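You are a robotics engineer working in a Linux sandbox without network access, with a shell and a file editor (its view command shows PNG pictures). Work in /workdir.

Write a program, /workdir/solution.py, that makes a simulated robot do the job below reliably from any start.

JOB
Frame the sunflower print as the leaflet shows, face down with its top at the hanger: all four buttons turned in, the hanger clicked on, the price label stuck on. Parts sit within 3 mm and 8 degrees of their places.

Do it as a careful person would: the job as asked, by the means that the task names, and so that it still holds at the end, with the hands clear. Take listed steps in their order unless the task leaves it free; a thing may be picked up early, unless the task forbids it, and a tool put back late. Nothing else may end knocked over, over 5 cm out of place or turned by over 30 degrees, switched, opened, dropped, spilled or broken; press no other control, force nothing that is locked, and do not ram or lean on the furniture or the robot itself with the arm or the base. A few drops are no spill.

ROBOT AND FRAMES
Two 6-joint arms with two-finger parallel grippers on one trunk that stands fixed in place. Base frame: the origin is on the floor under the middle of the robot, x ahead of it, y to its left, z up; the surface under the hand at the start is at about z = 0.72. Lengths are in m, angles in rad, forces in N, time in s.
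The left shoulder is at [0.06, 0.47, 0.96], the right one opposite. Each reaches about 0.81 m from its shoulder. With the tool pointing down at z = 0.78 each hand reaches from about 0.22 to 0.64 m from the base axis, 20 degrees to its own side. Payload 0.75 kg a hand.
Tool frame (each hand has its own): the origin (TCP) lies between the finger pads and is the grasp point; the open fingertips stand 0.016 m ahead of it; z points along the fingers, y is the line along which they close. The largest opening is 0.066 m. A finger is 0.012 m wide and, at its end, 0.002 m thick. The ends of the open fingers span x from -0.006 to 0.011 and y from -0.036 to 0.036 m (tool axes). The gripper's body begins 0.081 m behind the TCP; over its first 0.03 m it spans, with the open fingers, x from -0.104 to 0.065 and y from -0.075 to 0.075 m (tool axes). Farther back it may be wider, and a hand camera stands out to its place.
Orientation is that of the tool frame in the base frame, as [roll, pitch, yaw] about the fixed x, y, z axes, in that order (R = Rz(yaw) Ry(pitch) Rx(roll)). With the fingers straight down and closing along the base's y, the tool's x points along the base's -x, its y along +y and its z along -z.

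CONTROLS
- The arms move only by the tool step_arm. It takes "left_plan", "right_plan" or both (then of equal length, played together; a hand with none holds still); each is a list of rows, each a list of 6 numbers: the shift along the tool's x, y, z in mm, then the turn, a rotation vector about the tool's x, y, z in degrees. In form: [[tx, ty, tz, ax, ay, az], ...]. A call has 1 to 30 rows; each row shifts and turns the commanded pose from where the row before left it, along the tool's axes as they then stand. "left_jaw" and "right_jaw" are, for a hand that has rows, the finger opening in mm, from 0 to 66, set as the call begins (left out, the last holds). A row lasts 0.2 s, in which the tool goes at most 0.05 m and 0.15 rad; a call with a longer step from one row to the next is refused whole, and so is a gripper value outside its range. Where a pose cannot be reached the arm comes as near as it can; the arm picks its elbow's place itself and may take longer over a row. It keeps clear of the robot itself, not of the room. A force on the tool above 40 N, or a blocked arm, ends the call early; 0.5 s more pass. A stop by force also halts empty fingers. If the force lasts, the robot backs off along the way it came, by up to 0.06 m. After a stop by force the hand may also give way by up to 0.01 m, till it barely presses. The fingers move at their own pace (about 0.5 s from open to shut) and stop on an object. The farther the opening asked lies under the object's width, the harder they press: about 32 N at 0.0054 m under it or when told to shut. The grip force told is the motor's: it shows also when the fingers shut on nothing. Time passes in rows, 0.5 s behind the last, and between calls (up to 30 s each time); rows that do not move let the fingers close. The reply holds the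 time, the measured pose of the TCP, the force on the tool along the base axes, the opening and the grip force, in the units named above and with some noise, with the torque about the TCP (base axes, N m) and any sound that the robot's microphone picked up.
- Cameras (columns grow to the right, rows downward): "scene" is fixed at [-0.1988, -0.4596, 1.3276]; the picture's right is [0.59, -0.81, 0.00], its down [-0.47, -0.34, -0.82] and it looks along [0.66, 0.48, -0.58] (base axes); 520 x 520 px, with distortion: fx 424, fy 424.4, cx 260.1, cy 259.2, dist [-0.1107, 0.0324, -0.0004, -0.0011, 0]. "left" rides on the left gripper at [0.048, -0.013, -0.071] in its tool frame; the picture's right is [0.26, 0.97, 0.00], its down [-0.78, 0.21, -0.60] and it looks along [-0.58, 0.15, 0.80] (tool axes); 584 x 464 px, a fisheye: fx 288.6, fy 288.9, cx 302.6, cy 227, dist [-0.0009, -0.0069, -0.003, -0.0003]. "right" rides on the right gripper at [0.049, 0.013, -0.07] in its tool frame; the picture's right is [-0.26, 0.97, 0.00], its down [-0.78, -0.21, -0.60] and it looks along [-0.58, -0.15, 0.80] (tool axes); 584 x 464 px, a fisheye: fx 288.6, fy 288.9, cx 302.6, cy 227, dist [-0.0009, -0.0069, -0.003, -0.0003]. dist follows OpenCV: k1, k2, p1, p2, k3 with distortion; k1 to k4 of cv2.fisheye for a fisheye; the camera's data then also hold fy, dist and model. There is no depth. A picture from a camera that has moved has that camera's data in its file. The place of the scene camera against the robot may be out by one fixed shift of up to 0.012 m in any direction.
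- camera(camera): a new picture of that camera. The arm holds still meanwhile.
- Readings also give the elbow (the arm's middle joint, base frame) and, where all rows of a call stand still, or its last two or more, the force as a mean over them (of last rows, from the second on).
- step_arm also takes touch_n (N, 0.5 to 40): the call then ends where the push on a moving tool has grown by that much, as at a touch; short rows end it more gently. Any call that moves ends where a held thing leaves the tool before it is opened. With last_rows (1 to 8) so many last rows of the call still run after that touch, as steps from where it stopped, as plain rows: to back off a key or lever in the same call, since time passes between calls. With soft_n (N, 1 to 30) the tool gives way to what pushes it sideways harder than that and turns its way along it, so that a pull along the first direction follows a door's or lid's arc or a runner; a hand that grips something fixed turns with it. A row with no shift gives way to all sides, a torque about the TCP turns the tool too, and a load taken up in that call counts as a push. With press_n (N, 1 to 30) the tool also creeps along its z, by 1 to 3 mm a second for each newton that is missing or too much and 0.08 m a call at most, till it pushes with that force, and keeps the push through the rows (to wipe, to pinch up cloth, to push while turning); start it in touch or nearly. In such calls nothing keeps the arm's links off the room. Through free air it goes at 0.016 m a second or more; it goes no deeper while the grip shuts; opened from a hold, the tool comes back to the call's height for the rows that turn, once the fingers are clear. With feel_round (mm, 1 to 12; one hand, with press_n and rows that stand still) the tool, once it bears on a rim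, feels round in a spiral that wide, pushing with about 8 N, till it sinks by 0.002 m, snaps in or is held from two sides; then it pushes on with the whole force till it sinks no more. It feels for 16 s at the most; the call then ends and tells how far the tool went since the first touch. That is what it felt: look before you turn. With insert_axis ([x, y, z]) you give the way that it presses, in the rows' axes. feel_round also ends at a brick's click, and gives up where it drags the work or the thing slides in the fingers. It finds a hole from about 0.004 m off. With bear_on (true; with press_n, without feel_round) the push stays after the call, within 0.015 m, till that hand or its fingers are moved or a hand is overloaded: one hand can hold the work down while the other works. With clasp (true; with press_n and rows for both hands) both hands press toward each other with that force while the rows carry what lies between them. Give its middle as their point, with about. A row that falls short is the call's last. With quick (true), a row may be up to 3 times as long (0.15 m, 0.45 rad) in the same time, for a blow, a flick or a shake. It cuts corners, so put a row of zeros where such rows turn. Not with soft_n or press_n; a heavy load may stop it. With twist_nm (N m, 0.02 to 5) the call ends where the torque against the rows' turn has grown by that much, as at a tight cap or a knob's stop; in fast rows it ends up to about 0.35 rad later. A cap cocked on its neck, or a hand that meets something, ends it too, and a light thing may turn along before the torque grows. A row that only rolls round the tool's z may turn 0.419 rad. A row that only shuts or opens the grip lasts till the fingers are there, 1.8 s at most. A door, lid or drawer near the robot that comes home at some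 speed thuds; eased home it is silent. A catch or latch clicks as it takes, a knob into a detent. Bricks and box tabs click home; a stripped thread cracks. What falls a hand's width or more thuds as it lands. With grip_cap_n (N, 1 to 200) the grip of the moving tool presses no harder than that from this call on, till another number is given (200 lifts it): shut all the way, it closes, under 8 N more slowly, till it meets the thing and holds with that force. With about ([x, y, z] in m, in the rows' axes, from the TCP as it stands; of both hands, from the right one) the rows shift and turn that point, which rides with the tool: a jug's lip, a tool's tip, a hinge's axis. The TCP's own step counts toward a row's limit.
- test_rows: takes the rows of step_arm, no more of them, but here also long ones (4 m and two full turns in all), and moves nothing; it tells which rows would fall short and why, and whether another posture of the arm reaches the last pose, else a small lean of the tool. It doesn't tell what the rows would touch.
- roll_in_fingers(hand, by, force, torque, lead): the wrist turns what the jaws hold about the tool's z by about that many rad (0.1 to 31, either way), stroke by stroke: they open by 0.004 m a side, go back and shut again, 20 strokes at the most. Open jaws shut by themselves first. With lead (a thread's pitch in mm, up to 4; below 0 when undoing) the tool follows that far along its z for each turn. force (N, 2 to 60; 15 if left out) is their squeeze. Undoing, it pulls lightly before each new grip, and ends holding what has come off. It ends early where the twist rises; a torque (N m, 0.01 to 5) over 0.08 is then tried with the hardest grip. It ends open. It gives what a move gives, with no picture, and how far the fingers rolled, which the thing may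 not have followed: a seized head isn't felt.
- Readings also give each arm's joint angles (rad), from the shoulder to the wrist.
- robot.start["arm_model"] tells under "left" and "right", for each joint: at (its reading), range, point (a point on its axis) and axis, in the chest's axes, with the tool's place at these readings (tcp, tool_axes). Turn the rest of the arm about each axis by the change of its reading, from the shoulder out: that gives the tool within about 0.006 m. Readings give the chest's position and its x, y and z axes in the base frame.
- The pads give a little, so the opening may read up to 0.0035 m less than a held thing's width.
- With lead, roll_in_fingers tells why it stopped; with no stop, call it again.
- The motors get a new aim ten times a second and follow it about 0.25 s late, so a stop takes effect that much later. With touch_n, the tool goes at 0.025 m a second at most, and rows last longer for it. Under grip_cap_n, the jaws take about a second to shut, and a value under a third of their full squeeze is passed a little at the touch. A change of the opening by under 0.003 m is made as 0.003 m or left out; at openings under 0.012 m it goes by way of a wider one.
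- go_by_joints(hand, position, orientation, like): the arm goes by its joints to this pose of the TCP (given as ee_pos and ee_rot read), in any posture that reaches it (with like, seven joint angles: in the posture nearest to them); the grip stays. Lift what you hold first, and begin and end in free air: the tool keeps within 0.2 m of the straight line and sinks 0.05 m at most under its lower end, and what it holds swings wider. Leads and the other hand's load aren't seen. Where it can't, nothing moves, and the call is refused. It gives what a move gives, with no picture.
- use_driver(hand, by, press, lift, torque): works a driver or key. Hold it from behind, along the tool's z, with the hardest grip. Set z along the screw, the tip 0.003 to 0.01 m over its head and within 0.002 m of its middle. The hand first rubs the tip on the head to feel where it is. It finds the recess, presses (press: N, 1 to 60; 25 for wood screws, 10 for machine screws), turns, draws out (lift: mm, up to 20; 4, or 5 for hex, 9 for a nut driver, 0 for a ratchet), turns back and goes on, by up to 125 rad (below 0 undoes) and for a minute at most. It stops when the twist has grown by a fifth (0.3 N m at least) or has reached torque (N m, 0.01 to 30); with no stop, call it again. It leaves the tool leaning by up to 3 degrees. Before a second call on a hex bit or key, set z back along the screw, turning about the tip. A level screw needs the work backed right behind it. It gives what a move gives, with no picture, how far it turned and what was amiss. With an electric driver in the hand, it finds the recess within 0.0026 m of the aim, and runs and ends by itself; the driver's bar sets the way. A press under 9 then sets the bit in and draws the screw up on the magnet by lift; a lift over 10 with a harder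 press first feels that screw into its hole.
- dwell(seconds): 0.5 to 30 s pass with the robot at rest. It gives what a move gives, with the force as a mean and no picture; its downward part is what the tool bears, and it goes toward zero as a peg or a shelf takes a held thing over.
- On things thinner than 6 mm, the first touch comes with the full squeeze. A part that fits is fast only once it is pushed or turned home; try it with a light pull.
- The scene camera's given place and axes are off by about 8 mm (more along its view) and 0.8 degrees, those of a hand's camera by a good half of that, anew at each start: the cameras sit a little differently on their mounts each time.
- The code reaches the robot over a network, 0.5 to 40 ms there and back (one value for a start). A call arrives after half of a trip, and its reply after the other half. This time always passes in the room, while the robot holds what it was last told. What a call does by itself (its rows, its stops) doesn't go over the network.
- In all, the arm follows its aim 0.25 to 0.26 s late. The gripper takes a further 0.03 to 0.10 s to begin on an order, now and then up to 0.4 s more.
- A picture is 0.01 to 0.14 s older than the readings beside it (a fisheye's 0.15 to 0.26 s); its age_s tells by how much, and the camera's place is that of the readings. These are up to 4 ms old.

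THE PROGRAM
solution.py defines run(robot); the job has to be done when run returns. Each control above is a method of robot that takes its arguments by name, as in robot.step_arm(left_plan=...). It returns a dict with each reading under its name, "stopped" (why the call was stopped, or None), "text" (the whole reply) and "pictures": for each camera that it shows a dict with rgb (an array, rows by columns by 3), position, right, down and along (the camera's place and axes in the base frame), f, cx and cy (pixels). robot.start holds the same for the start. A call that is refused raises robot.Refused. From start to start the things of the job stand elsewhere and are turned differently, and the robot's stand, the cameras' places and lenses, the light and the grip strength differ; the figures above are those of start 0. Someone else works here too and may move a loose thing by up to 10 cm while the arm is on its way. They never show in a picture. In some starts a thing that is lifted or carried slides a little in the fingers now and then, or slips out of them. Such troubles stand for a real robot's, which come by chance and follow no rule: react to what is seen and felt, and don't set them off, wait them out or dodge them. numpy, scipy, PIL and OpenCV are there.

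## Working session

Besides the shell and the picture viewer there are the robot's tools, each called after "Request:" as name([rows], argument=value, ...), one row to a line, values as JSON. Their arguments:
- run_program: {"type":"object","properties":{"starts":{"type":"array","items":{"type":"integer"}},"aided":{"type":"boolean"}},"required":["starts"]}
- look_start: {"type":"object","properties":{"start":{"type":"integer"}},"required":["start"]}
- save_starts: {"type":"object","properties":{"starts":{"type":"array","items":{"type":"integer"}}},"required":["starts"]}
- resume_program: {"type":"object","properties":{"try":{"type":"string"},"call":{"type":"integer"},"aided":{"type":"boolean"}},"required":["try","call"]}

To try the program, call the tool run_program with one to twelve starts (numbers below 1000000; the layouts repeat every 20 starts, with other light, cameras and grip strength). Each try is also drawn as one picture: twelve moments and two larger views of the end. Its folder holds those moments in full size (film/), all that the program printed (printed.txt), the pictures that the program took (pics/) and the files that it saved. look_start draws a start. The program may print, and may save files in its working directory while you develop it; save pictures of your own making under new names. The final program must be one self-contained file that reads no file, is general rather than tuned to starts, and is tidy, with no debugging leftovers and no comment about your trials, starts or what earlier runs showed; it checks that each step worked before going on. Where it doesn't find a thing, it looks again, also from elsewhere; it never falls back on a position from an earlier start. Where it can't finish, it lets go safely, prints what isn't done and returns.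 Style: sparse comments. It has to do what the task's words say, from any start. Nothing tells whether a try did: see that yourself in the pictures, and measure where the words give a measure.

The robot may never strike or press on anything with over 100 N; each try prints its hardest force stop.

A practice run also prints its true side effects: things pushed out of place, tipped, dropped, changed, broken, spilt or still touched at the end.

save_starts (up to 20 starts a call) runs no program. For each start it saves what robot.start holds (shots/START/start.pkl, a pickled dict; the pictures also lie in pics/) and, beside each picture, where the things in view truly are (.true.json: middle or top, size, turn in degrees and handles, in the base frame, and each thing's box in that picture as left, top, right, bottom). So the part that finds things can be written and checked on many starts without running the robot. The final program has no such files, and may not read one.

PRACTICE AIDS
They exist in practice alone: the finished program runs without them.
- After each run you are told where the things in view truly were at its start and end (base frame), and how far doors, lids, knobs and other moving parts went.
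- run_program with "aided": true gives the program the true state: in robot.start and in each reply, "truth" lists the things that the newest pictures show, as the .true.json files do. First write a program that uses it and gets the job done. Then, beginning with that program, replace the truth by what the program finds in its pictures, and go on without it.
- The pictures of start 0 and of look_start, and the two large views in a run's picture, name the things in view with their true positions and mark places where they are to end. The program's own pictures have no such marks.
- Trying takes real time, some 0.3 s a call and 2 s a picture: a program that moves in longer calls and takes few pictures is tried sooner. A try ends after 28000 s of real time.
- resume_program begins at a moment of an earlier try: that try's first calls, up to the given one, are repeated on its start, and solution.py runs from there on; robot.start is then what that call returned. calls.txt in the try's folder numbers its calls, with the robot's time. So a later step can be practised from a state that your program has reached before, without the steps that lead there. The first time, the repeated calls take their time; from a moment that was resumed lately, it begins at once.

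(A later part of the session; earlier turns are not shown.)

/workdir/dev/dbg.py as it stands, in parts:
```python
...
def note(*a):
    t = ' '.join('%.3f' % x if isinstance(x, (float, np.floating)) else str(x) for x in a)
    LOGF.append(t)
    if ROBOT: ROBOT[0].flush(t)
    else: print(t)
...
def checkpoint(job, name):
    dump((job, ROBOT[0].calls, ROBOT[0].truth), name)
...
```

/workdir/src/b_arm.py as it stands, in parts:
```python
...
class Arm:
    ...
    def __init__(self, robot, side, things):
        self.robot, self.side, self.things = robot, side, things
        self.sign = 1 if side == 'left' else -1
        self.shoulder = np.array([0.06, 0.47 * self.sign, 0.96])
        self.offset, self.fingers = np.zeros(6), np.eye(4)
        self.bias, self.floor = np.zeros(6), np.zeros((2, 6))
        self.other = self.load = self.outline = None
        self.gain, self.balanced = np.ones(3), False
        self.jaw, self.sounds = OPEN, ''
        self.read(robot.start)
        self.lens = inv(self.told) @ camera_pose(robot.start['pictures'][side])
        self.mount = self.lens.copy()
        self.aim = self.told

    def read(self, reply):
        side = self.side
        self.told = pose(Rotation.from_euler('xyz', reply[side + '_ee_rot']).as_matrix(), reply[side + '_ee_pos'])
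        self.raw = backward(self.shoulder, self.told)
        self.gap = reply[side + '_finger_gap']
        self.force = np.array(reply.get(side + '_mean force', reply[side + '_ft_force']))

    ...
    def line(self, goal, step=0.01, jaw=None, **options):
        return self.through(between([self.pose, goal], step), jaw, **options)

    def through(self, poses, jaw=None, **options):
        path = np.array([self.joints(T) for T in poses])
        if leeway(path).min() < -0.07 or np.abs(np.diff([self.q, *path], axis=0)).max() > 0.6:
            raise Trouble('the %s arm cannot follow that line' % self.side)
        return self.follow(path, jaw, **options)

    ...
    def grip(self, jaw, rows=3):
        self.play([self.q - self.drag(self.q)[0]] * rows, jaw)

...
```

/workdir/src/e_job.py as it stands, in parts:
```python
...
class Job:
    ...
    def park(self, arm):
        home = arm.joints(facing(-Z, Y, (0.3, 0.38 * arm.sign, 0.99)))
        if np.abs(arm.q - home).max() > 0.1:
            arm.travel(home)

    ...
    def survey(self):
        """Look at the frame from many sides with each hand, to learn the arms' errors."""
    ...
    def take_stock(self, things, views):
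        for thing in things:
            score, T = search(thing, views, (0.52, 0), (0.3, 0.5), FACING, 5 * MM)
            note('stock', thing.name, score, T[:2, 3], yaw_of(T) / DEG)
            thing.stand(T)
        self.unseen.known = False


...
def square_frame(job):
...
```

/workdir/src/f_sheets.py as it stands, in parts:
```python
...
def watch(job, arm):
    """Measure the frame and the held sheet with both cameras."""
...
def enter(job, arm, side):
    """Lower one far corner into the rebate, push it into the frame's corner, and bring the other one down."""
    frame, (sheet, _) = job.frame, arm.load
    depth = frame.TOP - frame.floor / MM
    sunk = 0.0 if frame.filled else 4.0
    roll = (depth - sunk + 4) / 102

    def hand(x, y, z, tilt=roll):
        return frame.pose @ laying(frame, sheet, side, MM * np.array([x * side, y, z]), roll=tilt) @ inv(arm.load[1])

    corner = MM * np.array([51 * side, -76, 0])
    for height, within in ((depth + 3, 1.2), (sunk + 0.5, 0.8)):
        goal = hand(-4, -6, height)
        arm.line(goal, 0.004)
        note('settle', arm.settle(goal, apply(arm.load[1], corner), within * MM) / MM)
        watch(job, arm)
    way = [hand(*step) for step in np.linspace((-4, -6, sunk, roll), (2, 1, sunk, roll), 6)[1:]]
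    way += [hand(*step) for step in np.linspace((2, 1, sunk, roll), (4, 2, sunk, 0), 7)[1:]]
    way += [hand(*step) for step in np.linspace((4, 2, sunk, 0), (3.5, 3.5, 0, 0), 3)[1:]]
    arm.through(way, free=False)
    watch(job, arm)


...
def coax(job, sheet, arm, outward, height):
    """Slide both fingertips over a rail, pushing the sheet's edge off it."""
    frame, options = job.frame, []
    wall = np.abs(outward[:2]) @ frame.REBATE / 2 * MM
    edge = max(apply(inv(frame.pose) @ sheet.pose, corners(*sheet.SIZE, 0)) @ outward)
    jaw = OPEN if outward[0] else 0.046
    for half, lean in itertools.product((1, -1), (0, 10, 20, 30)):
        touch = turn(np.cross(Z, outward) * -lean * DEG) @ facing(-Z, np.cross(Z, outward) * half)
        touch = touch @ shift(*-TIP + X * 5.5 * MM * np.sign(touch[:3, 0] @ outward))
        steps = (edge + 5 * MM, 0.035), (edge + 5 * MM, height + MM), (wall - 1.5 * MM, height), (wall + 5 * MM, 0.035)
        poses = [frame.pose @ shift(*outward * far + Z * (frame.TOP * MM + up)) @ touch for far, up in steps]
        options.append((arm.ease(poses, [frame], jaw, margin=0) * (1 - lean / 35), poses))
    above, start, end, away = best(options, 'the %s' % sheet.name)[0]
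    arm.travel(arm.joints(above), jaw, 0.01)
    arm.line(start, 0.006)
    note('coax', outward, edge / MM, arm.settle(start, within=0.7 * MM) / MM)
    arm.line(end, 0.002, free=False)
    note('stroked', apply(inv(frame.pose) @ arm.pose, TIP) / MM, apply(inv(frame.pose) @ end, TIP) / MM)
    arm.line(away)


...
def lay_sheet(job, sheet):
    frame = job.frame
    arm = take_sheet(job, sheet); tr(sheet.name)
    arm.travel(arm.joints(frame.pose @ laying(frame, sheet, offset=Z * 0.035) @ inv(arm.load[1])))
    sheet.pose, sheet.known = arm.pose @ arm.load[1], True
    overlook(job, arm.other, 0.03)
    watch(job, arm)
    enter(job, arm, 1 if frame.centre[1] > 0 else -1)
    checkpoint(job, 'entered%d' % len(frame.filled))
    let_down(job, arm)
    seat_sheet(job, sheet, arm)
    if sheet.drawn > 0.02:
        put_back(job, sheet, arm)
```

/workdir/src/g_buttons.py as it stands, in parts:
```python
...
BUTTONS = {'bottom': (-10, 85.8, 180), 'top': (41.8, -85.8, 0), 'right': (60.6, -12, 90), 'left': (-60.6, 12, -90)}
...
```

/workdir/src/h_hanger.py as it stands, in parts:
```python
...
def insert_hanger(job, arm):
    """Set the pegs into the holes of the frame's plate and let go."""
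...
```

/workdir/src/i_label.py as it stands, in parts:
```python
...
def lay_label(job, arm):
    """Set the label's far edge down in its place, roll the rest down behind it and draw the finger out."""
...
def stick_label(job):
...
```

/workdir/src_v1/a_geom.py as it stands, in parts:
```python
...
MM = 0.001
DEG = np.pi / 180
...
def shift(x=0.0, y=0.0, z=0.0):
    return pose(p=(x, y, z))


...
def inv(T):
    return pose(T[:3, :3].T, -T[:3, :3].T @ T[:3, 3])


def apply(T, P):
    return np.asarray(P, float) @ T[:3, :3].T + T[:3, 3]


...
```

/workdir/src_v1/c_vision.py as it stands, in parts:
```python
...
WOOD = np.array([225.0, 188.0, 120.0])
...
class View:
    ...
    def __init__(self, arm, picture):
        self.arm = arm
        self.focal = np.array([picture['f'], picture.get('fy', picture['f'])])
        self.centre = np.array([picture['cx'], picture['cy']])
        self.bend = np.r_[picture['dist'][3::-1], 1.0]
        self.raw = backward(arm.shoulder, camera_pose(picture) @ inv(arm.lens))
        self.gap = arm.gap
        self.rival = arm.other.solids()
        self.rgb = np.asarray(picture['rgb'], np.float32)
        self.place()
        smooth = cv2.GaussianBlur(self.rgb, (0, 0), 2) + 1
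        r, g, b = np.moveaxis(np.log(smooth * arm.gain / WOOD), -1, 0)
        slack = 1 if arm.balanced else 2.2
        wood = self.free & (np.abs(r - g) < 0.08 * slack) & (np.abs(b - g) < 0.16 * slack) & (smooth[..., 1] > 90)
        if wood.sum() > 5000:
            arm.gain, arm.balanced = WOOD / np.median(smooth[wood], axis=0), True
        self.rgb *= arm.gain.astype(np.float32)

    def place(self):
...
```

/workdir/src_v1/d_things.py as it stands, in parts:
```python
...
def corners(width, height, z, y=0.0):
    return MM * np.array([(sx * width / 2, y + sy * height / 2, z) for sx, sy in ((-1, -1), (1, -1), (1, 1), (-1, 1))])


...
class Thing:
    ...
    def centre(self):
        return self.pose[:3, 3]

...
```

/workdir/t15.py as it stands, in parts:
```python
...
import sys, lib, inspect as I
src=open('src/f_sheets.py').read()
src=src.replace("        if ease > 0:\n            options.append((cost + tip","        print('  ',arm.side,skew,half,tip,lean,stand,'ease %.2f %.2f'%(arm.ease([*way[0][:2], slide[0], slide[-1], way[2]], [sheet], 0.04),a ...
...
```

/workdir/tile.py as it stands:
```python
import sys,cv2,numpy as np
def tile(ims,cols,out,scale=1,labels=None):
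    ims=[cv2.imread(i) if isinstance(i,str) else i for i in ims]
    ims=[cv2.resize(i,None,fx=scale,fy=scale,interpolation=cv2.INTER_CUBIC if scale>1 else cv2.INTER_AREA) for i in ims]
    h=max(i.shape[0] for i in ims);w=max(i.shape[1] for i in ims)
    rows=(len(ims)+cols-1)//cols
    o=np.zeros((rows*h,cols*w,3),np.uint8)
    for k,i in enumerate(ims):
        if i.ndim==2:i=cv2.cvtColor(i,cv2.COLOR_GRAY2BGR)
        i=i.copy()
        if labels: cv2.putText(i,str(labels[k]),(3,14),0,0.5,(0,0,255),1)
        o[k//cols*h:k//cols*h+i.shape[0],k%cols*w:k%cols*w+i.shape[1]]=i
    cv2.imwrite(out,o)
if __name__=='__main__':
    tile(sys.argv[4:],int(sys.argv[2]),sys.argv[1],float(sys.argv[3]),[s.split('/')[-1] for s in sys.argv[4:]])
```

```bash
cd /workdir && cat src/g_buttons.py src/h_hanger.py src/i_label.py dev/full.py dev/dbg.py n.sh kept.py
```

```text
# ---------------------------------------------------------------- the buttons

BUTTONS = {'bottom': (-10, 85.8, 180), 'top': (41.8, -85.8, 0), 'right': (60.6, -12, 90), 'left': (-60.6, 12, -90)}
TURNED, ENOUGH = 92 * DEG, 84 * DEG


def button_pose(frame, name, angle):
    x, y, parked = BUTTONS[name]
    return frame.pose @ shift(x * MM, y * MM, frame.TOP * MM) @ turn(Z * (parked * DEG + angle))


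def button_angle(frame, name, view):
    """How far the button is turned in, or None if it is not in view."""
    angles = np.arange(-21, 112, 1.5) * DEG
    tab = MM * np.array([(x, y, 1.5) for x in (8, 11, 14, 17) for y in (-2.5, 0, 2.5)]
                        + [(x, 0, z) for x in (9, 12, 15) for z in (5, 9)])
    uv = view.project(np.array([apply(button_pose(frame, name, angle), tab) for angle in angles]))
    score = (sample(brass(view.colours()), uv) * view.sees(uv)).mean(1)
    weight = np.maximum(score - 0.7 * score.max(), 0) + 1e-9
    note('button', name, score.max(), angles @ weight / weight.sum() / DEG, 'true', ROBOT[0].truth.get(name + ' turn button', {}).get('now'))
    return angles @ weight / weight.sum() if score.max() > 0.4 else None


def turn_button(job, name):
    """Pinch the button's fin and turn it about its pivot."""
    frame, options = job.frame, []

    def hand(hold, angle, height=0.0):
        return shift(z=height) @ button_pose(frame, name, angle) @ hold

    def look_from(angle):
        arm.travel(arm.joints(hand(hold, angle, 0.04)), OPEN)
        view = arm.look()
        found = button_angle(frame, name, view) if spot_frame(job, view) else None
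        if found is None:
            raise Trouble('the %s button is not where it was' % name)
        return found

    for arm, half, lean in itertools.product(job.arms, (1, -1), (0, 15, -15, 25, -25, 35, -35)):
        hold = shift((12 - lean / 15) * MM, 0, 3.5 * MM) @ turn(Y * lean * DEG) @ facing(-Z, Y * half)
        hold = hold @ shift(*-TIP) @ shift(z=-5 * MM * abs(np.sin(lean * DEG)))
        poses = [hand(hold, 0, 0.04)] + [hand(hold, a) for a in np.linspace(0, TURNED, 5)] + [hand(hold, TURNED, 0.04)]
        options.append((arm.ease(poses, [frame], 0.024, margin=0) * (1 - abs(lean) / 55), arm, hold))
    arm, hold = best(options, 'the %s button' % name)
    job.park(arm.other)
    angle = look_from(0)
    for more in (0, 4 * DEG, 8 * DEG):
        if angle > ENOUGH:
            break
        for height in (0.012, 0):
            arm.line(hand(hold, angle, height), 0.005, 0.024)
            arm.settle(hand(hold, angle, height), within=MM, tries=5)
        arm.grip(0)
        arm.through([hand(hold, a) for a in np.linspace(angle, TURNED + more, 20)], free=False)
        arm.grip(0.024)
        arm.line(shift(z=0.04) @ arm.pose)
        angle = look_from(np.pi / 2)
    job.park(arm)
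    if angle <= ENOUGH:
        raise Trouble('the %s button did not turn in' % name)


# ---------------------------------------------------------------- the hanger

SEAT = shift(0, -91.6 * MM, 16.2 * MM) @ turn(Z * np.pi)
LYING = [5 * MM, 3 * MM, 5 * MM, 0.02, 0.3, 0.02]
ALL_ROUND = np.arange(0, 360, 10) * DEG


def pinch(lean, half, y, z):
    """The hand's pose on the hanger, closing along its plate and leaning from its z toward its y."""
    return facing(-heading(np.pi / 2, (90 - lean) * DEG), X * half, MM * np.array([0, y, z])) @ shift(*-TIP)


SLANTED = pinch(48, -1, 1, 8.6)


def spot_hanger(hanger, view, centre, radius):
    score, T = search(hanger, [view], centre, radius, ALL_ROUND, 1.5 * MM)
    fits = []
    for half in (0, np.pi):
        hanger.pose = T @ about(-5 * MM * Y, Z * half) @ hanger.ON_SIDE
        fits.append((fit(hanger, [view], LYING, (10, 6, 4, 3, 2, 1.5)), hanger.pose))
    share, T = max(fits, key=lambda option: option[0])
    hanger.pose = flat(*T[:2, 3], yaw_of(T), T[2, 3] - 5 * MM) @ hanger.ON_SIDE
    note('hanger', score, [round(float(f[0]), 2) for f in fits], apply(hanger.pose, 2.5 * MM * Z), yaw_of(hanger.pose) / DEG)
    keep(view, [hanger]); tr('picture hanger')
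    hanger.known = score > 0.4 and share > 0.55
    return hanger.known


def glints(job, view):
    """Places on the table with a patch of brass colour, the largest first."""
    step = 2 * MM
    plane = np.stack(np.broadcast_arrays(np.arange(0.2, 0.65, step)[:, None], np.arange(-0.3, 0.5, step), TABLE + 5 * MM), -1)
    tint = sample(brass(view.colours()) * view.free, view.project(plane))
    tint *= length(plane - view.pose[:3, 3]) < 0.42
    tint *= outside(block(-76, 76, -101, 101, -50, 50), apply(inv(job.frame.pose), plane)) > 4 * MM
    mass = cv2.GaussianBlur(tint.astype(np.float32), (0, 0), 4)
    peaks = (mass == cv2.dilate(mass, np.ones((21, 21)))) & (mass > 0.06)
    note('glints', (plane[peaks][:, :2] / MM).round().tolist(), mass[peaks].round(2)); keep(view, [])
    return plane[peaks][np.argsort(-mass[peaks])][:3]


def find_hanger(job, arm):
    hanger = job.hanger
    hanger.known = False
    for spot in ((0.34, 0.22), (0.34, 0.35), (0.45, 0.2), (0.3, 0.05)):
        arm.travel(arm.vantage(np.r_[spot, TABLE] + corners(160, 220, 0), np.pi, 65 * DEG, 0.24), OPEN)
        for place in glints(job, arm.look()):
            arm.travel(arm.vantage(place + corners(50, 50, 0), np.pi, 65 * DEG, 0.15), OPEN)
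            if spot_hanger(hanger, arm.look(), place, 0.03):
                return
    raise Trouble('the hanger was not found')


def take_hanger(job, arm, hold, jaw):
    hanger = job.hanger
    arm.travel(arm.joints(shift(z=0.03) @ hanger.pose @ hold), OPEN, 0.012)
    if not spot_hanger(hanger, arm.look(), hanger.centre, 0.012):
        raise Trouble('the hanger is no longer where it was')
    goal = hanger.pose @ hold
    for height in (0.012, 0):
        arm.line(shift(z=height) @ goal, 0.005, jaw)
        note('settle', arm.settle(shift(z=height) @ goal, within=0.7 * MM) / MM)
    keep(arm.look(), [hanger])
    arm.grip(0)
    note('gap', arm.gap / MM)
    if min(abs(arm.gap - 0.021), abs(arm.gap - 0.039)) > 3 * MM:
        raise Trouble('the fingers missed the hanger')
    arm.load, hanger.known = (hanger, inv(arm.pose) @ hanger.pose), False
    arm.line(shift(z=0.04) @ goal, 0.008, free=False)


def slanted_ease(job, arm, T):
    return arm.ease([shift(z=h) @ T @ SLANTED for h in (0.03, 0)], [job.hanger], 0.036, margin=0)


def turn_hanger(job, arm):
    """Lay the hanger where it can be taken at a slant."""
    hanger, options = job.hanger, []
    for x, y, yaw in itertools.product((0.39, 0.41), (0.15, 0.17), (-90, -75)):
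        goal = flat(x, y + job.frame.centre[1], yaw * DEG) @ hanger.ON_SIDE
        for half in (1, -1):
            hold = pinch(90, half, -2.5, 0.75)
            ease = [arm.ease([shift(z=h) @ T @ hold for h in (0.03, 0)], [hanger], 0.056, margin=0) for T in (hanger.pose, goal)]
            options.append((min(*ease, slanted_ease(job, arm, goal)), goal, hold))
    goal, hold = best(options, 'the hanger')
    take_hanger(job, arm, hold, 0.056)
    down = goal @ inv(arm.load[1])
    arm.travel(arm.joints(shift(z=0.04) @ down))
    arm.line(shift(z=MM) @ down, 0.006, free=False)
    arm.load = None
    hanger.stand(goal)
    arm.grip(0.056)
    arm.line(shift(z=0.03) @ down)
    arm.grip(OPEN)
    if not spot_hanger(hanger, arm.look(), hanger.centre, 0.02):
        raise Trouble('the hanger did not come to lie as it should')


def watch_hanger(job, arm):
    """Measure the frame and the held hanger with both cameras."""
    frame, (hanger, grip) = job.frame, arm.load
    own, other = arm.look(), arm.other.look()
    hanger.pose = arm.pose @ grip
    shares = fit_together([frame, hanger], [SNUG, [0.7 * MM, 1.5 * MM, 1.5 * MM, 0.03, 0.02, 0.02]], own, other)
    arm.load = (hanger, inv(arm.pose) @ hanger.pose)
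    note('watch', np.array(shares).round(2), (change(grip, arm.load[1]) / MM).round(1), 'to seat', (change(frame.pose @ SEAT, hanger.pose) / MM).round(1),
         'frame', (frame.centre / MM).round(1), yaw_of(frame.pose) / DEG)
    keep(own, [frame, hanger]); keep(other, [frame, hanger]); trl('picture hanger')
    return min(shares)


def insert_hanger(job, arm):
    """Set the pegs into the holes of the frame's plate and let go."""
    frame, hanger, other = job.frame, job.hanger, arm.other

    def hand(height):
        return frame.pose @ SEAT @ shift(z=height * MM) @ inv(arm.load[1])

    arm.travel(arm.joints(hand(30)), margin=0.012)
    check_frame(job, arm)
    other.travel(other.vantage(apply(frame.pose @ SEAT, corners(50, 20, 5)), yaw_of(frame.pose) + 20 * DEG, 35 * DEG, 0.16), OPEN)
    watch_hanger(job, arm)
    for height in (12, 8):
        arm.line(hand(height), 0.004)
        note('settle', arm.settle(hand(height), apply(arm.load[1], -6 * MM * Z)) / MM)
        watch_hanger(job, arm)
    for height in (5, 2):
        note('settle', arm.settle(hand(height), apply(arm.load[1], -6 * MM * Z), tries=5) / MM)
    watch_hanger(job, arm)
    arm.load = None
    arm.grip(0.05)
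    arm.line(shift(z=0.035) @ arm.pose, 0.006)
    arm.grip(OPEN)
    hanger.pose = frame.pose @ SEAT @ shift(z=1.5 * MM)
    own, side = arm.look(), other.look()
    shares = fit_together([frame, hanger], [SNUG, np.repeat([3 * MM, 0.1], 3)], own, side)
    note('placed', np.round(shares, 2), (change(frame.pose @ SEAT, hanger.pose) / MM).round(1)); trl('picture hanger')
    keep(own, [frame, hanger]); keep(side, [frame, hanger])


def fit_hanger(job):
    frame, hanger, arm = job.frame, job.hanger, job.left
    if frame.centre[0] < 0.47:
        push_frame(job, flat(0.48, frame.centre[1], -90 * DEG))
    find_hanger(job, arm)
    if slanted_ease(job, arm, hanger.pose) < 0.05:
        turn_hanger(job, arm)
    take_hanger(job, arm, SLANTED, 0.036)
    checkpoint(job, 'hanger_taken')
    insert_hanger(job, arm)
    arm = dab(job, [apply(SEAT, 11 * MM * Z)], 0.012, range(10, 41, 5))
    trl('picture hanger')
    if not arm.sounds:
        raise Trouble('the hanger did not click')
    job.park(arm)


# ---------------------------------------------------------------- the label

SCOOP, LAYING, DROOP = 60 * MM, 45 * DEG, 6 * DEG


def spot_label(job, view, centre, radius):
    label, feeder = job.label, job.feeder
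    score, T = search(feeder, [view], centre, radius, FACING, 3 * MM, 0.5)
    label.pose, label.bend = T @ label.ON_FEEDER, 0.0
    share = fit(label, [view], [0.01, 0.01, 0.003, 0.01, 0.01, 0.1], (10, 6, 4, 3, 2))
    note('label', score, share, label.centre, yaw_of(label.pose) / DEG); keep(view, [label]); tr('price label')
    if score < 0.5 or share < 0.7:
        return False
    label.pose = flat(*label.centre[:2], yaw_of(label.pose), label.centre[2])
    feeder.stand(flat(*(label.pose @ inv(label.ON_FEEDER))[:2, 3], yaw_of(label.pose)))
    return True


def find_label(job, arm):
    for side, distance in ((-130, 0.16), (-170, 0.24), (-100, 0.3)):
        edge = apply(job.feeder.pose @ Label.ON_FEEDER, corners(60, 85, 0))
        arm.travel(arm.vantage(edge, side * DEG, 65 * DEG, distance), OPEN)
        if spot_label(job, arm.look(), job.feeder.centre, 0.12):
            return
    raise Trouble('the label was not found')


def scooping(label, slope, skew, bend, back=0.0, gap=SCOOP):
    """The hand with its lower finger against the end of the tab, which is bent up so far."""
    end = apply(label.tab(bend), -label.HEAD) - back * Y
    bite = (7 + 3 * bend / slope) * MM
    return (label.pose @ shift(*end) @ turn(Z * skew * (1 - bend / slope)) @ turn(-X * slope) @ shift(0, bite, gap / 2)
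            @ facing(Y, -Z) @ shift(*-TIP))


def take_label(job, arm):
    """Scoop the overhanging tab upright with the lower finger, pinch it and peel the label off."""
    label, options = job.label, []
    for slope, skew in itertools.product(np.arange(68, 83, 2) * DEG, (0,)):
        poses = [shift(z=0.03) @ scooping(label, slope, skew, 0, 6 * MM), scooping(label, slope, skew, 0, 6 * MM),
                 scooping(label, slope, skew, slope), scooping(label, slope, skew, slope, gap=0)]
        options.append((arm.ease(poses, [job.feeder], SCOOP, margin=-0.02) - slope / 4, slope, skew))
    ease, slope, skew = max(options)
    note('scoop', ease, slope / DEG, skew / DEG)
    arm.travel(arm.joints(shift(z=0.03) @ scooping(label, slope, skew, 0, 6 * MM)), SCOOP, 0.008)
    if not spot_label(job, arm.look(), job.feeder.centre, 0.015):
        raise Trouble('the label is no longer where it was')
    start = scooping(label, slope, skew, 0, 6 * MM)
    arm.line(start, 0.005)
    note('start', arm.settle(start, TIP + Y * SCOOP / 2, MM) / MM, change(start, arm.pose) / MM)
    arm.through([scooping(label, slope, skew, 0, back * MM) for back in (4, 2, 0, -1)]
                + [scooping(label, slope, skew, bend, -MM) for bend in np.linspace(0, slope, 14)], free=False)
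    keep(arm.look(), [label]); tr('price label')
    for gap in np.linspace(SCOOP, 0, 6)[1:]:
        arm.line(scooping(label, slope, skew, slope, gap=gap), jaw=gap, free=False)
    hold = scooping(label, slope, skew, slope, gap=0)
    arm.load = (label, inv(hold) @ label.pose @ label.tab(slope))
    tr('price label')
    arm.line(label.pose @ shift(0, 0.025, 0.075) @ inv(label.pose) @ hold, 0.005, free=False)
    keep(arm.look(), [label]); tr('price label')


def watch_label(job, arm):
    """Measure the frame and the held label with both cameras."""
    frame, (label, grip) = job.frame, arm.load
    own, other = arm.look(), arm.other.look()
    label.bend = -DROOP
    label.pose = arm.pose @ grip @ inv(label.tab(label.bend))
    shares = fit_together([frame, label], [SNUG, [4 * MM, 4 * MM, 1 * MM, 0.04, 0.015, 0.1]], own, other)
    arm.load = (label, inv(arm.pose) @ label.pose @ label.tab(label.bend))
    note('watch', np.array(shares).round(2), (change(grip, arm.load[1]) / MM).round(1), 'centre', apply(inv(frame.pose), label.centre) / MM,
         'frame', (frame.centre / MM).round(1), yaw_of(frame.pose) / DEG)
    keep(own, [frame, label]); keep(other, [frame, label]); trl()
    return min(shares)


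def lay_label(job, arm):
    """Set the label's far edge down in its place, roll the rest down behind it and draw the finger out."""
    frame, label, other = job.frame, job.label, arm.other

    def hand(height, raised=LAYING + DROOP):
        return (frame.pose @ shift(z=frame.floor + height * MM) @ about(label.HEAD, -X * raised)
                @ label.tab(LAYING - raised) @ inv(arm.load[1]))

    arm.travel(arm.joints(hand(25)))
    other.travel(other.vantage(apply(frame.pose, corners(104, 70, 16, 45)), yaw_of(frame.pose) + 130 * DEG, 85 * DEG, 0.16), OPEN)
    watch_label(job, arm)
    for height in (10, 5):
        arm.line(hand(height), 0.004)
        note('settle', arm.settle(hand(height), apply(arm.load[1], label.HEAD), 0.7 * MM) / MM)
        watch_label(job, arm)
    for height in (2, 0, -2):
        note('settle', arm.settle(hand(height), apply(arm.load[1], label.HEAD)) / MM)
    way = [hand(*step) for step in np.linspace((-2, LAYING + DROOP), (2, 0), 14)[1:]]
    arm.through(way, free=False)
    arm.load = None
    arm.grip(0.012)
    out = frame.pose @ shift(y=-0.02) @ inv(frame.pose) @ way[-1]
    arm.line(out, 0.003)
    arm.line(shift(z=0.05) @ out)
    label_miss(job, other.look())


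def label_miss(job, view):
    """How far the label lies from its place, as a shift and a turn."""
    frame, label = job.frame, job.label
    spot_frame(job, view)
    label.pose, label.bend = frame.pose @ shift(z=frame.floor + 0.3 * MM), 0.0
    share = fit(label, [view], [5 * MM, 5 * MM, 0.3 * MM, 0.01, 0.01, 0.1], (16, 10, 6, 4, 3, 2))
    miss = change(frame.pose, label.pose)
    note('label miss', share, miss[:2] / MM, miss[5] / DEG); keep(view, [frame, label]); trl()
    if share < 0.6:
        raise Trouble('the label does not lie on the backing')
    return length(miss[:2]), abs(miss[5])


def stick_label(job):
    arm = job.right
    job.park(arm.other)
    find_label(job, arm)
    take_label(job, arm)
    checkpoint(job, 'label_taken')
    lay_label(job, arm)
    arm = dab(job, [np.array([0, y * MM, job.frame.floor]) for y in (27, 0, -27)], 0.026, [10])
    overlook(job, arm)
    off, turned = label_miss(job, arm.look())
    job.park(arm)
    if off > 3 * MM or turned > 8 * DEG:
        raise Trouble('the label is stuck on %.0f mm and %.0f degrees off its place' % (off / MM, turned / DEG))
import traceback
@experiment
def run(robot):
    job = Job(robot)
    job.take_stock([*job.sheets, job.feeder, job.leaflet], job.survey())
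    square_frame(job)
    checkpoint(job, 'squared')
    for sheet in job.sheets:
        lay_sheet(job, sheet)
    for a in job.arms: job.park(a)
    checkpoint(job, 'filled')
    for name in BUTTONS:
        turn_button(job, name)
    checkpoint(job, 'buttoned')
    fit_hanger(job)
    checkpoint(job, 'hung')
    stick_label(job)
    note('ALL DONE')


# ---- development only
import pickle, time
np.set_printoptions(precision=4, suppress=True, linewidth=170)
LOGF = []
def note(*a):
    t = ' '.join('%.3f' % x if isinstance(x, (float, np.floating)) else str(x) for x in a)
    LOGF.append(t)
    if ROBOT: ROBOT[0].flush(t)
    else: print(t)
ROBOT = []
class Spy:
    def __init__(s, robot):
        s.r = robot; s.start = robot.start; s.Refused = robot.Refused; s.calls = 0; s.truth = {}; s.last = robot.start; s.t = robot.start.get('time', 0); s.f = open('notes.txt', 'w'); ROBOT[:] = [s]; s.take(robot.start)
    def flush(s, t): s.f.write('[%d %.0fs] %s\n' % (s.calls, s.t, t)); s.f.flush()
    def take(s, r):
        s.t = r.get('time', s.t)
        for th in r.get('truth') or []:
            n = th['name']
            if n == 'sheet holder':
                near = [k for k, t in s.truth.items() if k.startswith(n) and length(np.subtract(t['centre'], th['centre'])[:2]) < 0.05]
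                n = near[0] if near else n + str(len(s.truth))
            old = s.truth.get(n)
            if old and length(np.subtract(old['centre'], th['centre'])) > 0.012 and 'button' not in n: s.flush('  moved %s %s %s -> %s %s tilt %s' % (n, old['centre'], old.get('yaw'), th['centre'], th.get('yaw'), th.get('tilt'))) if hasattr(s, 'f') else 0
            s.truth[n] = th
    def __getattr__(s, n):
        f = getattr(s.r, n)
        def g(*a, **k):
            r = f(*a, **k); s.calls += 1; s.take(r)
            if n != 'camera': s.prev, s.last = s.last, r
            if r.get('stopped'): s.flush('STOPPED ' + str(r['stopped'])[:150])
            if 'out of reach' in r.get('text', '') and n != 'test_rows': s.flush('SHORT ' + r['text'][r['text'].index('out of reach'):][:150])
            for l in r.get('text', '').splitlines():
                if l.startswith('heard'): s.flush('SOUND ' + l[:100])
            return r
        return g
def tr(*names):
    for n in names:
        t = ROBOT[0].truth.get(n)
        note('  truth', n, t and {k: t[k] for k in ('centre', 'yaw', 'tilt', 'foot_top_z', 'now') if k in t})
class Pk(pickle.Pickler):
    def persistent_id(s, o):
        if isinstance(o, Spy): return 'robot'
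        if isinstance(o, (type, type(note))) and globals().get(o.__name__) is o and o.__module__ == Spy.__module__: return 'c:' + o.__name__
    def reducer_override(s, o):
        if globals().get(type(o).__name__) is type(o) and type(o).__module__ == Spy.__module__:
            d = dict(o.__dict__)
            if isinstance(o, View): d['rgb'] = np.clip(d['rgb'].round(), 0, 255).astype(np.uint8) if d['arm'] is None else d['rgb'].astype(np.float16)
            import copyreg
            return copyreg._reconstructor, (type(o), object, None), d
        return NotImplemented
class Upk(pickle.Unpickler):
    def persistent_load(s, p): return (ROBOT[0] if ROBOT else None) if p == 'robot' else globals()[p[2:]]
def dump(o, name):
    with open(name + '.pkl', 'wb') as f: Pk(f).dump(o)
    if ROBOT: note('dumped', name)
def undump(path):
    return Upk(open(path, 'rb')).load()
def fix(views):
    for v in views: v.rgb = v.rgb.astype(np.float32)
    return views
LAGS = []
_play = Arm.play
def play(self, aims, jaw=None, **o):
    q0 = self.q; r = _play(self, aims, jaw, **o)
    LAGS.append((self.side, q0, np.array(aims), self.q, self.force)); return r
Arm.play = play
import copy
KEPT = []
def keep(view, things):
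    v = copy.copy(view); v.arm = None
    KEPT.append((v, [copy.copy(t) for t in things], len(LOGF)))
    for t in KEPT[-1][1]:
        if hasattr(t, 'filled'): t.filled = list(t.filled)
def checkpoint(job, name):
    dump((job, ROBOT[0].calls, ROBOT[0].truth), name)
def restore(path):
    job, ROBOT[0].calls, ROBOT[0].truth = undump(path); return job
def experiment(body):
    def run(robot):
        robot = Spy(robot)
        try: body(robot)
        except Exception as e:
            note('CRASH', type(e).__name__, e, [(f.name, f.lineno) for f in traceback.extract_tb(e.__traceback__)][2:])
        finally: dump(KEPT, 'kept'); dump(LAGS, 'lags')
    return run
def trh(sheet):
    hs = [t for n, t in ROBOT[0].truth.items() if n.startswith('sheet holder')]
    if not hs: return
    t = min(hs, key=lambda t: length(np.array(t['centre'])[:2] - sheet.holder.pose[:2, 3]))
    note('  holder', t['centre'], t['yaw'], t['tilt'])
def trl(name='price label'):
    if name not in ROBOT[0].truth: return
    h, f = ROBOT[0].truth[name], ROBOT[0].truth['picture frame']
    note('  true in frame', name, (apply(inv(flat(*f['centre'][:2], f['yaw'] * DEG)), h['centre']) / MM).round(1), h['yaw'] - f['yaw'], h['tilt'], h['foot_top_z'], f['centre'], f['yaw'])
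def extra(r): return [l for l in r['text'].split('\n') if l[:4] not in ('left', 'righ', 'ches', 'time', 'stop')]
#!/bin/bash
# n.sh run pattern width tail
for R in $(ls -d /workdir/runs/$1 /workdir/runs/${1}_start* 2>/dev/null); do echo "== ${R##*/}"; grep -E "$2" $R/notes.txt | sed "s/'centre': //; s/'foot_top_z': //; s/np.float64//g; s/  */ /g" | cut -c1-${3:-190} | tail -${4:-400}; done
from lib import *
import sys
# kept.py run cols scale [indices] [-n no overlay]
a=[x for x in sys.argv[1:] if x[0]!='-' or x[1].isdigit()]
run=last(None if a[0]=='l' else a[0]) if len(a[0])<3 or a[0][0]!='0' else glob.glob('/workdir/runs/%s*'%a[0])[0]
K=undump(run+'/kept.pkl'); print(run,len(K))
idx=[int(x) for x in a[3:]] or range(len(K)); k=float(a[2]); ims=[]
for i in idx:
    v,things,n=K[i]; fix([v])
    things=[t for t in things if hasattr(t,'edges')] if '-n' not in sys.argv else []
    ims.append(over(v,things,k,crop='-c' in sys.argv and bool(things)))
show(ims,int(a[1]),labels=list(idx))
```

```bash
cd /workdir && cat lib.py build.sh && ls runs | tail -20 && cat runs/051_start6/notes.txt | grep -v "^\[[0-9]* [0-9]*s\]   " | cut -c1-150 | awk 'NR%3==0' | head -90
```

```text
import glob
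for _f in sorted(glob.glob('/workdir/src/[a-y]*.py'))+['/workdir/dev/dbg.py']: exec(compile(open(_f).read(),_f,'exec'))
from tile import tile
def show(ims,cols=1,out='/workdir/v/a.png',scale=1,labels=None): tile([np.ascontiguousarray(np.clip(i,0,255).astype(np.uint8)[...,::-1]) if i.ndim==3 else np.clip(i,0,255).astype(np.uint8) for i in ims],cols,out,scale,labels)
def big(v,k=1): return cv2.resize(np.clip(v.rgb,0,255).astype(np.uint8),None,fx=k,fy=k,interpolation=cv2.INTER_CUBIC)
def draw(im,uv,col=(255,0,0),k=1):
    for u,v in uv:
        if np.isfinite(u) and abs(u)<3000 and abs(v)<3000: cv2.circle(im,(int(round(((u+.5)*k-.5)*8)),int(round(((v+.5)*k-.5)*8))),5,col,-1,cv2.LINE_AA,3)
    return im
def over(v,things,k=2,crop=True,pad=25):
    im=big(v,k); U=[]
    for t,col in zip(things,[(255,0,0),(0,0,255),(0,255,0),(255,0,255),(0,255,255)]*3):
        eye=apply(inv(t.pose),v.pose[:3,3]); P=t.edges(eye)[0]
        if not len(P): continue
        P=P[~shadowed(P,eye,t.solids)]; uv=v.project(apply(t.pose,P)); U.append(uv); draw(im,uv[v.sees(uv)],col,k)
    if crop:
        U=np.concatenate(U); a=np.maximum((U.min(0)-pad)*k,0).astype(int); b=((U.max(0)+pad)*k).astype(int); im=im[a[1]:b[1],a[0]:b[0]]
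    return im
def last(k=None,n=1):
    r=sorted(glob.glob('/workdir/runs/*_start%s'%('*' if k is None else k))); return r[-n]
#!/bin/bash
# build.sh [experiment]
cd /workdir
if [ -n "$1" ]; then cat src/[a-y]*.py dev/dbg.py dev/$1.py > solution.py; else cat src/[a-z]*.py > solution.py; fi
python -m py_compile solution.py
040_start15
041_start15
042_start15
043_start1
043_start17
043_start6
044_start6
045_start6
046_start6
047_start6
048_start6
049_start6
050_start1
050_start17
050_start6
051_start1
051_start17
051_start6
052_start17
053_start17
[7 15s] sight left 0.814 [np.float64(0.84)] [ 0.4338 -0.0857  0.7155]
[9 20s] calibrated [0.8 1.  0.6]
[14 36s] sight left 0.846 [np.float64(0.91)] [ 0.4366 -0.0891  0.7203]
[14 36s] calibrated [2.6 1.8 2.2 1.4 2.4 1.5]
[26 67s] sight right 0.885 [np.float64(0.86)] [ 0.4577 -0.0876  0.7234]
[29 79s] calibrated [2.6 1.7 2.2 1.5 2.4 0.9 0.4 0.6 1.5]
[33 90s] sight right 0.872 [np.float64(0.92)] [ 0.4505 -0.0839  0.7202]
[33 90s] calibrated [2.6 1.8 2.2 1.4 2.4 1.4 1.4 0.9 2.4 1.5 1.5 1.4]
[40 109s] stock sunflower print 0.509 [0.585 0.31 ] -78.000
[40 109s] stock leaflet 0.640 [ 0.74  -0.075] -84.000
[50 128s] rail 0.024
[58 150s] find glass pane [np.float64(0.92), np.float64(0.92)] [0.3736 0.3431 0.8028] -78.583
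[62 161s] at 1.261
[73 185s] settle 1.027
[78 186s] watch [0.82 0.9 ] [ 0.5  0.1 -0.2  6.5 -0.4  0.9] corners [[-46.5, 70.9, 11.0], [54.9, 71.2, 21.6]] frame [403.4  -2.8 720.9] -88.880
[87 202s] inspect [0.98 0.97] [0.97 0.97 0.8  0.65 0.43 0.66] xy [0.2 0.3] z [0.6 0.4 0.5 0.7] frame [403.1   1.2 720.8]
[93 224s] above 1.086
[103 254s] watch [0.99 0.9 ] [ 2.  -1.   0.9  3.2 -1.5  5. ] corners [[-47.3, 77.5, 43.5], [54.7, 77.1, 44.0]] frame [403.5   2.3 719.3] -90.347
[117 267s] settle 0.423
[122 271s] dumped entered1
[132 300s] plan left (0, 1, 0, 0, 0)
[137 313s] gap 1.000 [ 0.5962  0.6083 -1.0423  0.1186  2.5639 -0.7912]
[149 342s] watch [0.91 1.  ] [ 0.1 -0.  -0.9 -0.5 -4.3 -1.2] corners [[-55.0, 69.5, 28.0], [46.4, 69.9, 17.4]] frame [400.2   2.4 720.8] -91.405
[158 350s] watch [0.91 1.  ] [ 0.4 -0.4 -0.4  5.8 -1.1  0.2] corners [[-50.1, 75.5, 10.8], [51.9, 75.7, 10.7]] frame [404.6  -0.9 719.8] -91.406
[169 381s] find backing board [np.float64(0.9), np.float64(0.9)] [ 0.5334 -0.2969  0.8015] -89.773
[173 392s] at 1.288
[191 429s] settle 2.743
[204 438s] watch [0.95 0.84] [ 0.2 -0.1 -0.3  5.1  3.4 -1.8] corners [[-48.1, 70.1, 13.1], [53.5, 70.2, 21.5]] frame [403.4  -1.8 719.8] -89.848
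[213 454s] inspect [0.84 0.98] [0.98 0.98 0.98 0.98 0.98 0.14] xy [0.9 1.1] z [-0.7 -1.7  0.5  1.6] frame [405.9   2.1 718.8]
[219 479s] frame 0.675 [0.72, 0.72] [407.2986   3.8479 718.6835] -91.383
[236 502s] button bottom 1.000 91.264 true 90.000
[239 514s] button top 1.000 -0.184 true 0.000
[257 546s] best the right button 0.491
[271 570s] frame 0.945 [0.78, 0.78] [403.1179   4.1667 720.1107] -84.213
[274 581s] frame 0.938 [0.44, 0.44] [404.4195   5.0851 718.7486] -84.248
[289 602s] button left 1.000 86.392 true 84.200
[293 616s] frame 0.858 [0.88, 0.88] [412.7506   1.526  719.5781] -77.702
[303 645s] hanger 0.847 [0.9, 0.55] [0.3979 0.1212 0.7232] -96.224
[323 668s] settle 1.146
[329 684s] frame 0.943 [0.57, 0.57] [477.6884   5.8905 720.642 ] -88.912
[342 700s] watch [0.91 0.99] [  0.    0.2   0.3 -23.9  -5.1   2.1] to seat [ -0.3   0.   12.7 -25.5  -4.3   7.6] frame [477.3   6.1 720.2] -88.850
[357 714s] settle 0.453
[369 723s] placed [0.91 0.93] [-0.2  0.1  1.4 26.6 13.1  8.8]
[377 747s] SOUND heard: snap
[383 760s] label 0.883 1.000 [ 0.2608 -0.2861  0.7971] -91.563
[392 772s] start 0.635 [ 0.4007  0.3467 -0.0044 -1.7605  2.2554 -2.6449]
[416 813s] settle 1.833
[429 822s] watch [0.86 0.9 ] [ -0.1  -1.4  -0.3 -88.3 -12.3 -13.4] centre [ 0.9889 12.0225 48.6107] frame [477.6   8.5 721. ] -88.774
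[453 845s] settle 1.213
[458 855s] best the spot to press -0.004
[458 855s] dumped lags
```

View /workdir/start0/pics/000_scene.png

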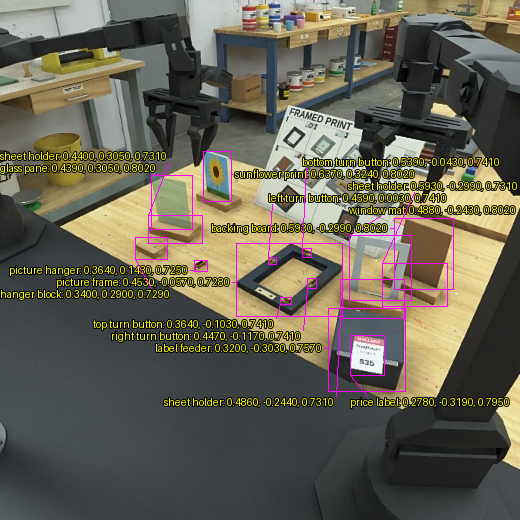

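```bash
cd /workdir && ls runs/051_start1/pics | wc -l && ls runs/051_start1/pics | tail -5 && cat > t30.py <<'E'
from lib import *
import sys
from PIL import Image
def bal(rgb, st):
    smooth = cv2.GaussianBlur(rgb, (0, 0), 2)[::3, ::3].reshape(-1, 3) + 1
    cast = np.median(st['casts'], axis=0) if st['casts'] else WOOD / WOOD[1]
    r, g, b = np.log(smooth / cast).T
    slack = 1 if st['casts'] else 2.2
    wood = (np.abs(b - g) < 0.16 * slack) & (smooth[:, 1] > 125)
    burnt = smooth[:, 0] > 248
    wood &= (np.abs(r - g) < 0.07 * slack) | burnt
    if (wood & ~burnt).sum() > 3000 and len(st['casts']) < 7:
        c = np.median(smooth[wood & ~burnt], axis=0); st['casts'].append(c / c[1])
    if wood.sum() > 500:
        st['level'] = np.median(smooth[wood, 1])
    return wood.sum(), (wood & burnt).sum(), st['level'], cast
for run in sys.argv[1:]:
  for side in ('left', 'right'):
    st = dict(casts=[], level=188); out = []
    for f in sorted(glob.glob('runs/%s/pics/*_%s.png' % (run, side))):
        n, nb, lv, cast = bal(np.asarray(Image.open(f).convert('RGB'), np.float32), st)
        out.append('%s:%d/%d=%d' % (f.split('/')[-1][:3], n // 100, nb // 100, lv))
    print(run, side, np.array(st['casts']).round(2)[:, [0, 2]].tolist(), ' '.join(out))
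E
python t30.py 051_start1 051_start6
```

```text
148
264_left.png
268_right.json
268_right.png
281_right.json
281_right.png
051_start1 left [[1.2100000381469727, 0.6800000071525574], [1.2300000190734863, 0.6700000166893005], [1.2300000190734863, 0.6499999761581421], [1.2300000190734863, 0.6600000262260437], [1.2300000190734863, 0.6700000166893005], [1.2300000190734863, 0.6700000166893005], [1.2400000095367432, 0.6600000262260437]] 000:141/48=194 006:120/78=211 009:117/56=201 013:129/47=194 016:113/53=200 019:104/58=206 023:130/70=204 026:87/30=194 029:79/38=201 032:116/27=190 084:70/11=190 090:98/38=194 095:53/6=179 100:52/3=172 110:59/25=199 114:60/11=185 121:106/23=183 140:118/35=193 143:119/77=208 154:120/71=204 158:120/55=199 164:125/78=207 169:59/15=179 176:108/43=191 182:45/9=172 187:39/8=168 193:36/4=161 196:42/11=172 202:124/58=198 225:117/29=189 229:119/35=192 238:121/67=202 241:120/84=213 248:124/87=214 252:71/28=193 264:75/52=215
051_start1 right [[1.2100000381469727, 0.6800000071525574], [1.2100000381469727, 0.6600000262260437], [1.2200000286102295, 0.6499999761581421], [1.2100000381469727, 0.6600000262260437], [1.2100000381469727, 0.6600000262260437], [1.2100000381469727, 0.6499999761581421], [1.2100000381469727, 0.6600000262260437]] 000:129/6=184 036:128/0=177 040:81/0=168 045:124/6=182 047:89/1=173 050:104/6=180 053:96/24=190 055:101/4=185 058:107/1=183 062:125/0=171 080:98/0=165 096:113/15=187 101:113/3=182 111:108/0=174 115:115/23=191 122:119/18=188 127:83/33=197 134:79/1=172 139:32/0=169 142:28/0=162 153:25/0=159 157:22/0=164 163:103/0=162 183:106/0=170 188:102/0=165 194:113/1=181 197:107/0=169 203:117/0=172 209:84/21=185 219:118/7=188 224:31/2=172 228:21/0=156 237:24/4=169 240:22/3=173 247:105/0=166 268:127/0=166 281:89/0=172
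051_start6 left [[1.159999966621399, 0.6899999976158142], [1.1699999570846558, 0.6800000071525574], [1.1699999570846558, 0.6800000071525574], [1.1699999570846558, 0.6700000166893005], [1.1699999570846558, 0.6700000166893005], [1.1699999570846558, 0.6700000166893005], [1.1699999570846558, 0.699999988079071]] 000:123/64=219 006:134/94=229 009:119/5=195 011:119/10=193 014:114/4=194 018:115/33=202 022:97/61=222 025:103/62=219 028:136/13=199 078:82/31=205 086:125/64=215 091:51/0=145 097:62/1=171 100:62/1=176 103:61/1=170 110:98/14=177 131:136/31=201 136:137/76=215 147:137/52=207 151:137/71=213 157:140/19=197 162:80/43=216 170:127/93=228 176:50/7=175 180:46/9=170 186:44/1=158 190:48/10=177 196:123/2=177 218:116/27=200 229:119/47=206 241:121/54=209 244:120/31=202 250:126/8=194 257:75/16=193 275:75/16=202 316:109/58=214 331:96/10=194 344:129/60=212 347:141/103=226 349:110/35=202 368:121/10=162 374:116/62=215 377:114/24=201 386:109/15=197 397:109/72=238 408:107/54=212 414:136/13=181 420:103/47=211 454:105/57=213 466:104/20=200 477:103/2=189 507:108/30=204
051_start6 right [[1.149999976158142, 0.6700000166893005], [1.159999966621399, 0.6600000262260437], [1.159999966621399, 0.6600000262260437], [1.159999966621399, 0.6600000262260437], [1.159999966621399, 0.6600000262260437], [1.159999966621399, 0.6600000262260437], [1.159999966621399, 0.6700000166893005]] 000:109/0=192 032:101/0=180 035:85/0=171 040:111/1=188 043:85/0=181 046:102/0=188 049:66/0=180 051:92/34=206 054:102/0=186 058:104/0=176 074:105/3=189 092:99/0=177 098:105/0=185 101:102/0=180 104:100/0=176 111:102/0=169 115:55/0=175 123:64/0=166 130:39/0=173 135:48/0=170 146:45/0=175 150:34/0=158 156:105/0=162 177:99/0=173 181:96/0=170 187:99/0=173 191:113/14=198 197:104/0=168 203:67/0=189 211:85/0=161 217:40/0=162 228:33/0=159 240:35/0=165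 243:35/0=159 249:115/4=176 279:128/0=175 295:85/0=175 300:98/0=186 312:109/0=180 336:118/0=174 341:111/0=170 378:61/0=168 387:56/0=159 398:55/0=162 409:54/0=162 415:52/0=145 429:118/0=176 432:83/0=174 441:87/14=192 448:63/0=175 453:14/0=168 465:13/0=161 476:12/0=162
```

```bash
cd /workdir && python - <<'E'
import re
def sub(path, old, new):
    s = open(path).read(); assert s.count(old) == 1, (path, old, s.count(old)); open(path, 'w').write(s.replace(old, new))
sub('src/c_vision.py', '''        smooth = cv2.GaussianBlur(self.rgb, (0, 0), 2) + 1
        r, g, b = np.moveaxis(np.log(smooth * arm.gain / WOOD), -1, 0)
        slack = 1 if arm.balanced else 2.2
        wood = self.free & (np.abs(r - g) < 0.08 * slack) & (np.abs(b - g) < 0.16 * slack) & (smooth[..., 1] > 90)
        if wood.sum() > 5000:
            arm.gain, arm.balanced = WOOD / np.median(smooth[wood], axis=0), True
        self.rgb *= arm.gain.astype(np.float32)
''', '''        self.balance()

    def balance(self):
        """The colour cast is learnt from the camera's first pictures; the brightness is set anew for each."""
        arm, smooth = self.arm, cv2.GaussianBlur(self.rgb, (0, 0), 2)[self.free] + 1
        r, g, b = np.log(smooth / np.median(arm.casts or [WOOD], axis=0)).T
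        slack, burnt = 1 if arm.casts else 2.2, smooth[:, 0] > 248
        wood = (np.abs(b - g) < 0.16 * slack) & ((np.abs(r - g) < 0.07 * slack) | burnt) & (smooth[:, 1] > 110)
        if (wood & ~burnt).sum() > 15000 and len(arm.casts) < 7:
            colour = np.median(smooth[wood & ~burnt], axis=0)
            arm.casts.append(colour / colour[1])
        if wood.sum() > 4000:
            arm.level = np.median(smooth[wood, 1])
        cast = np.median(arm.casts or [WOOD], axis=0)
        self.rgb *= np.float32(WOOD / cast * cast[1] / arm.level)
''')
sub('src/b_arm.py', "self.gain, self.balanced = np.ones(3), False", "self.casts, self.level = [], 188.0")
sub('src/f_sheets.py', '''    sunk = 0.0 if frame.filled else 4.0
    roll = (depth - sunk + 4) / 102
''', '''    sunk, roll = depth - 7, 0.11
''')
sub('src/f_sheets.py', "(sunk + 0.5, 0.8)", "(max(sunk, 0) + 0.5, 0.8)")
sub('src/f_sheets.py', '''(3.5, 3.5, 0, 0), 3)[1:]]
    arm.through(way, free=False)
    watch(job, arm)
''', '''(3.5, 3.5, min(sunk / 2, 0), 0), 3)[1:]]
    arm.through(way, free=False)
    watch(job, arm)
    edge = apply(inv(frame.pose) @ sheet.pose, corners(*sheet.SIZE, sheet.thickness / 2 / MM)[:2])
    return edge[:, 2].max() < frame.floor + max(2.5, depth - 4) * MM
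''')
sub('src/f_sheets.py', '''    enter(job, arm, 1 if frame.centre[1] > 0 else -1)
''', '''    side = 1 if frame.centre[1] > 0 else -1
    for side in (side, side, -side):
        if enter(job, arm, side):
            break
        note('NOT ENTERED')
''')
sub('src/f_sheets.py', '''        steps = (edge + 5 * MM, 0.035), (edge + 5 * MM, height + MM), (wall - 1.5 * MM, height), (wall + 5 * MM, 0.035)
''', '''        stop = wall - MM + sheet.thickness * np.tan((lean + 10) * DEG)
        steps = (edge + 5 * MM, 0.035), (edge + 5 * MM, height + MM), (stop, height), (wall + 5 * MM, 0.035)
''')
sub('src/i_label.py', '''    lay_label(job, arm)
''', '''    lay_label(job, arm)
    job.park(arm.other)
''')
sub('src/h_hanger.py', '''    insert_hanger(job, arm)
''', '''    insert_hanger(job, arm)
    job.park(arm.other)
''')
E
cat > dev/full.py <<'E'
import traceback
def go(job, step, *a):
    try: step(job, *a)
    except Trouble as e:
        note('CRASH', type(e).__name__, e, [(f.name, f.lineno) for f in traceback.extract_tb(e.__traceback__)][1:])
        for arm in job.arms:
            if arm.load: raise
            arm.grip(max(arm.jaw, 0.05)); arm.line(shift(z=0.04) @ arm.pose)
        for arm in job.arms: job.park(arm)
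@experiment
def run(robot):
    job = Job(robot)
    job.take_stock([*job.sheets, job.feeder, job.leaflet], job.survey())
    square_frame(job)
    checkpoint(job, 'squared')
    for sheet in job.sheets:
        lay_sheet(job, sheet)
    for a in job.arms: job.park(a)
    checkpoint(job, 'filled')
    for name in BUTTONS:
        go(job, turn_button, name)
    checkpoint(job, 'buttoned')
    go(job, fit_hanger)
    checkpoint(job, 'hung')
    stick_label(job)
    note('ALL DONE')
E
./build.sh full
```

```text
(no output)
```

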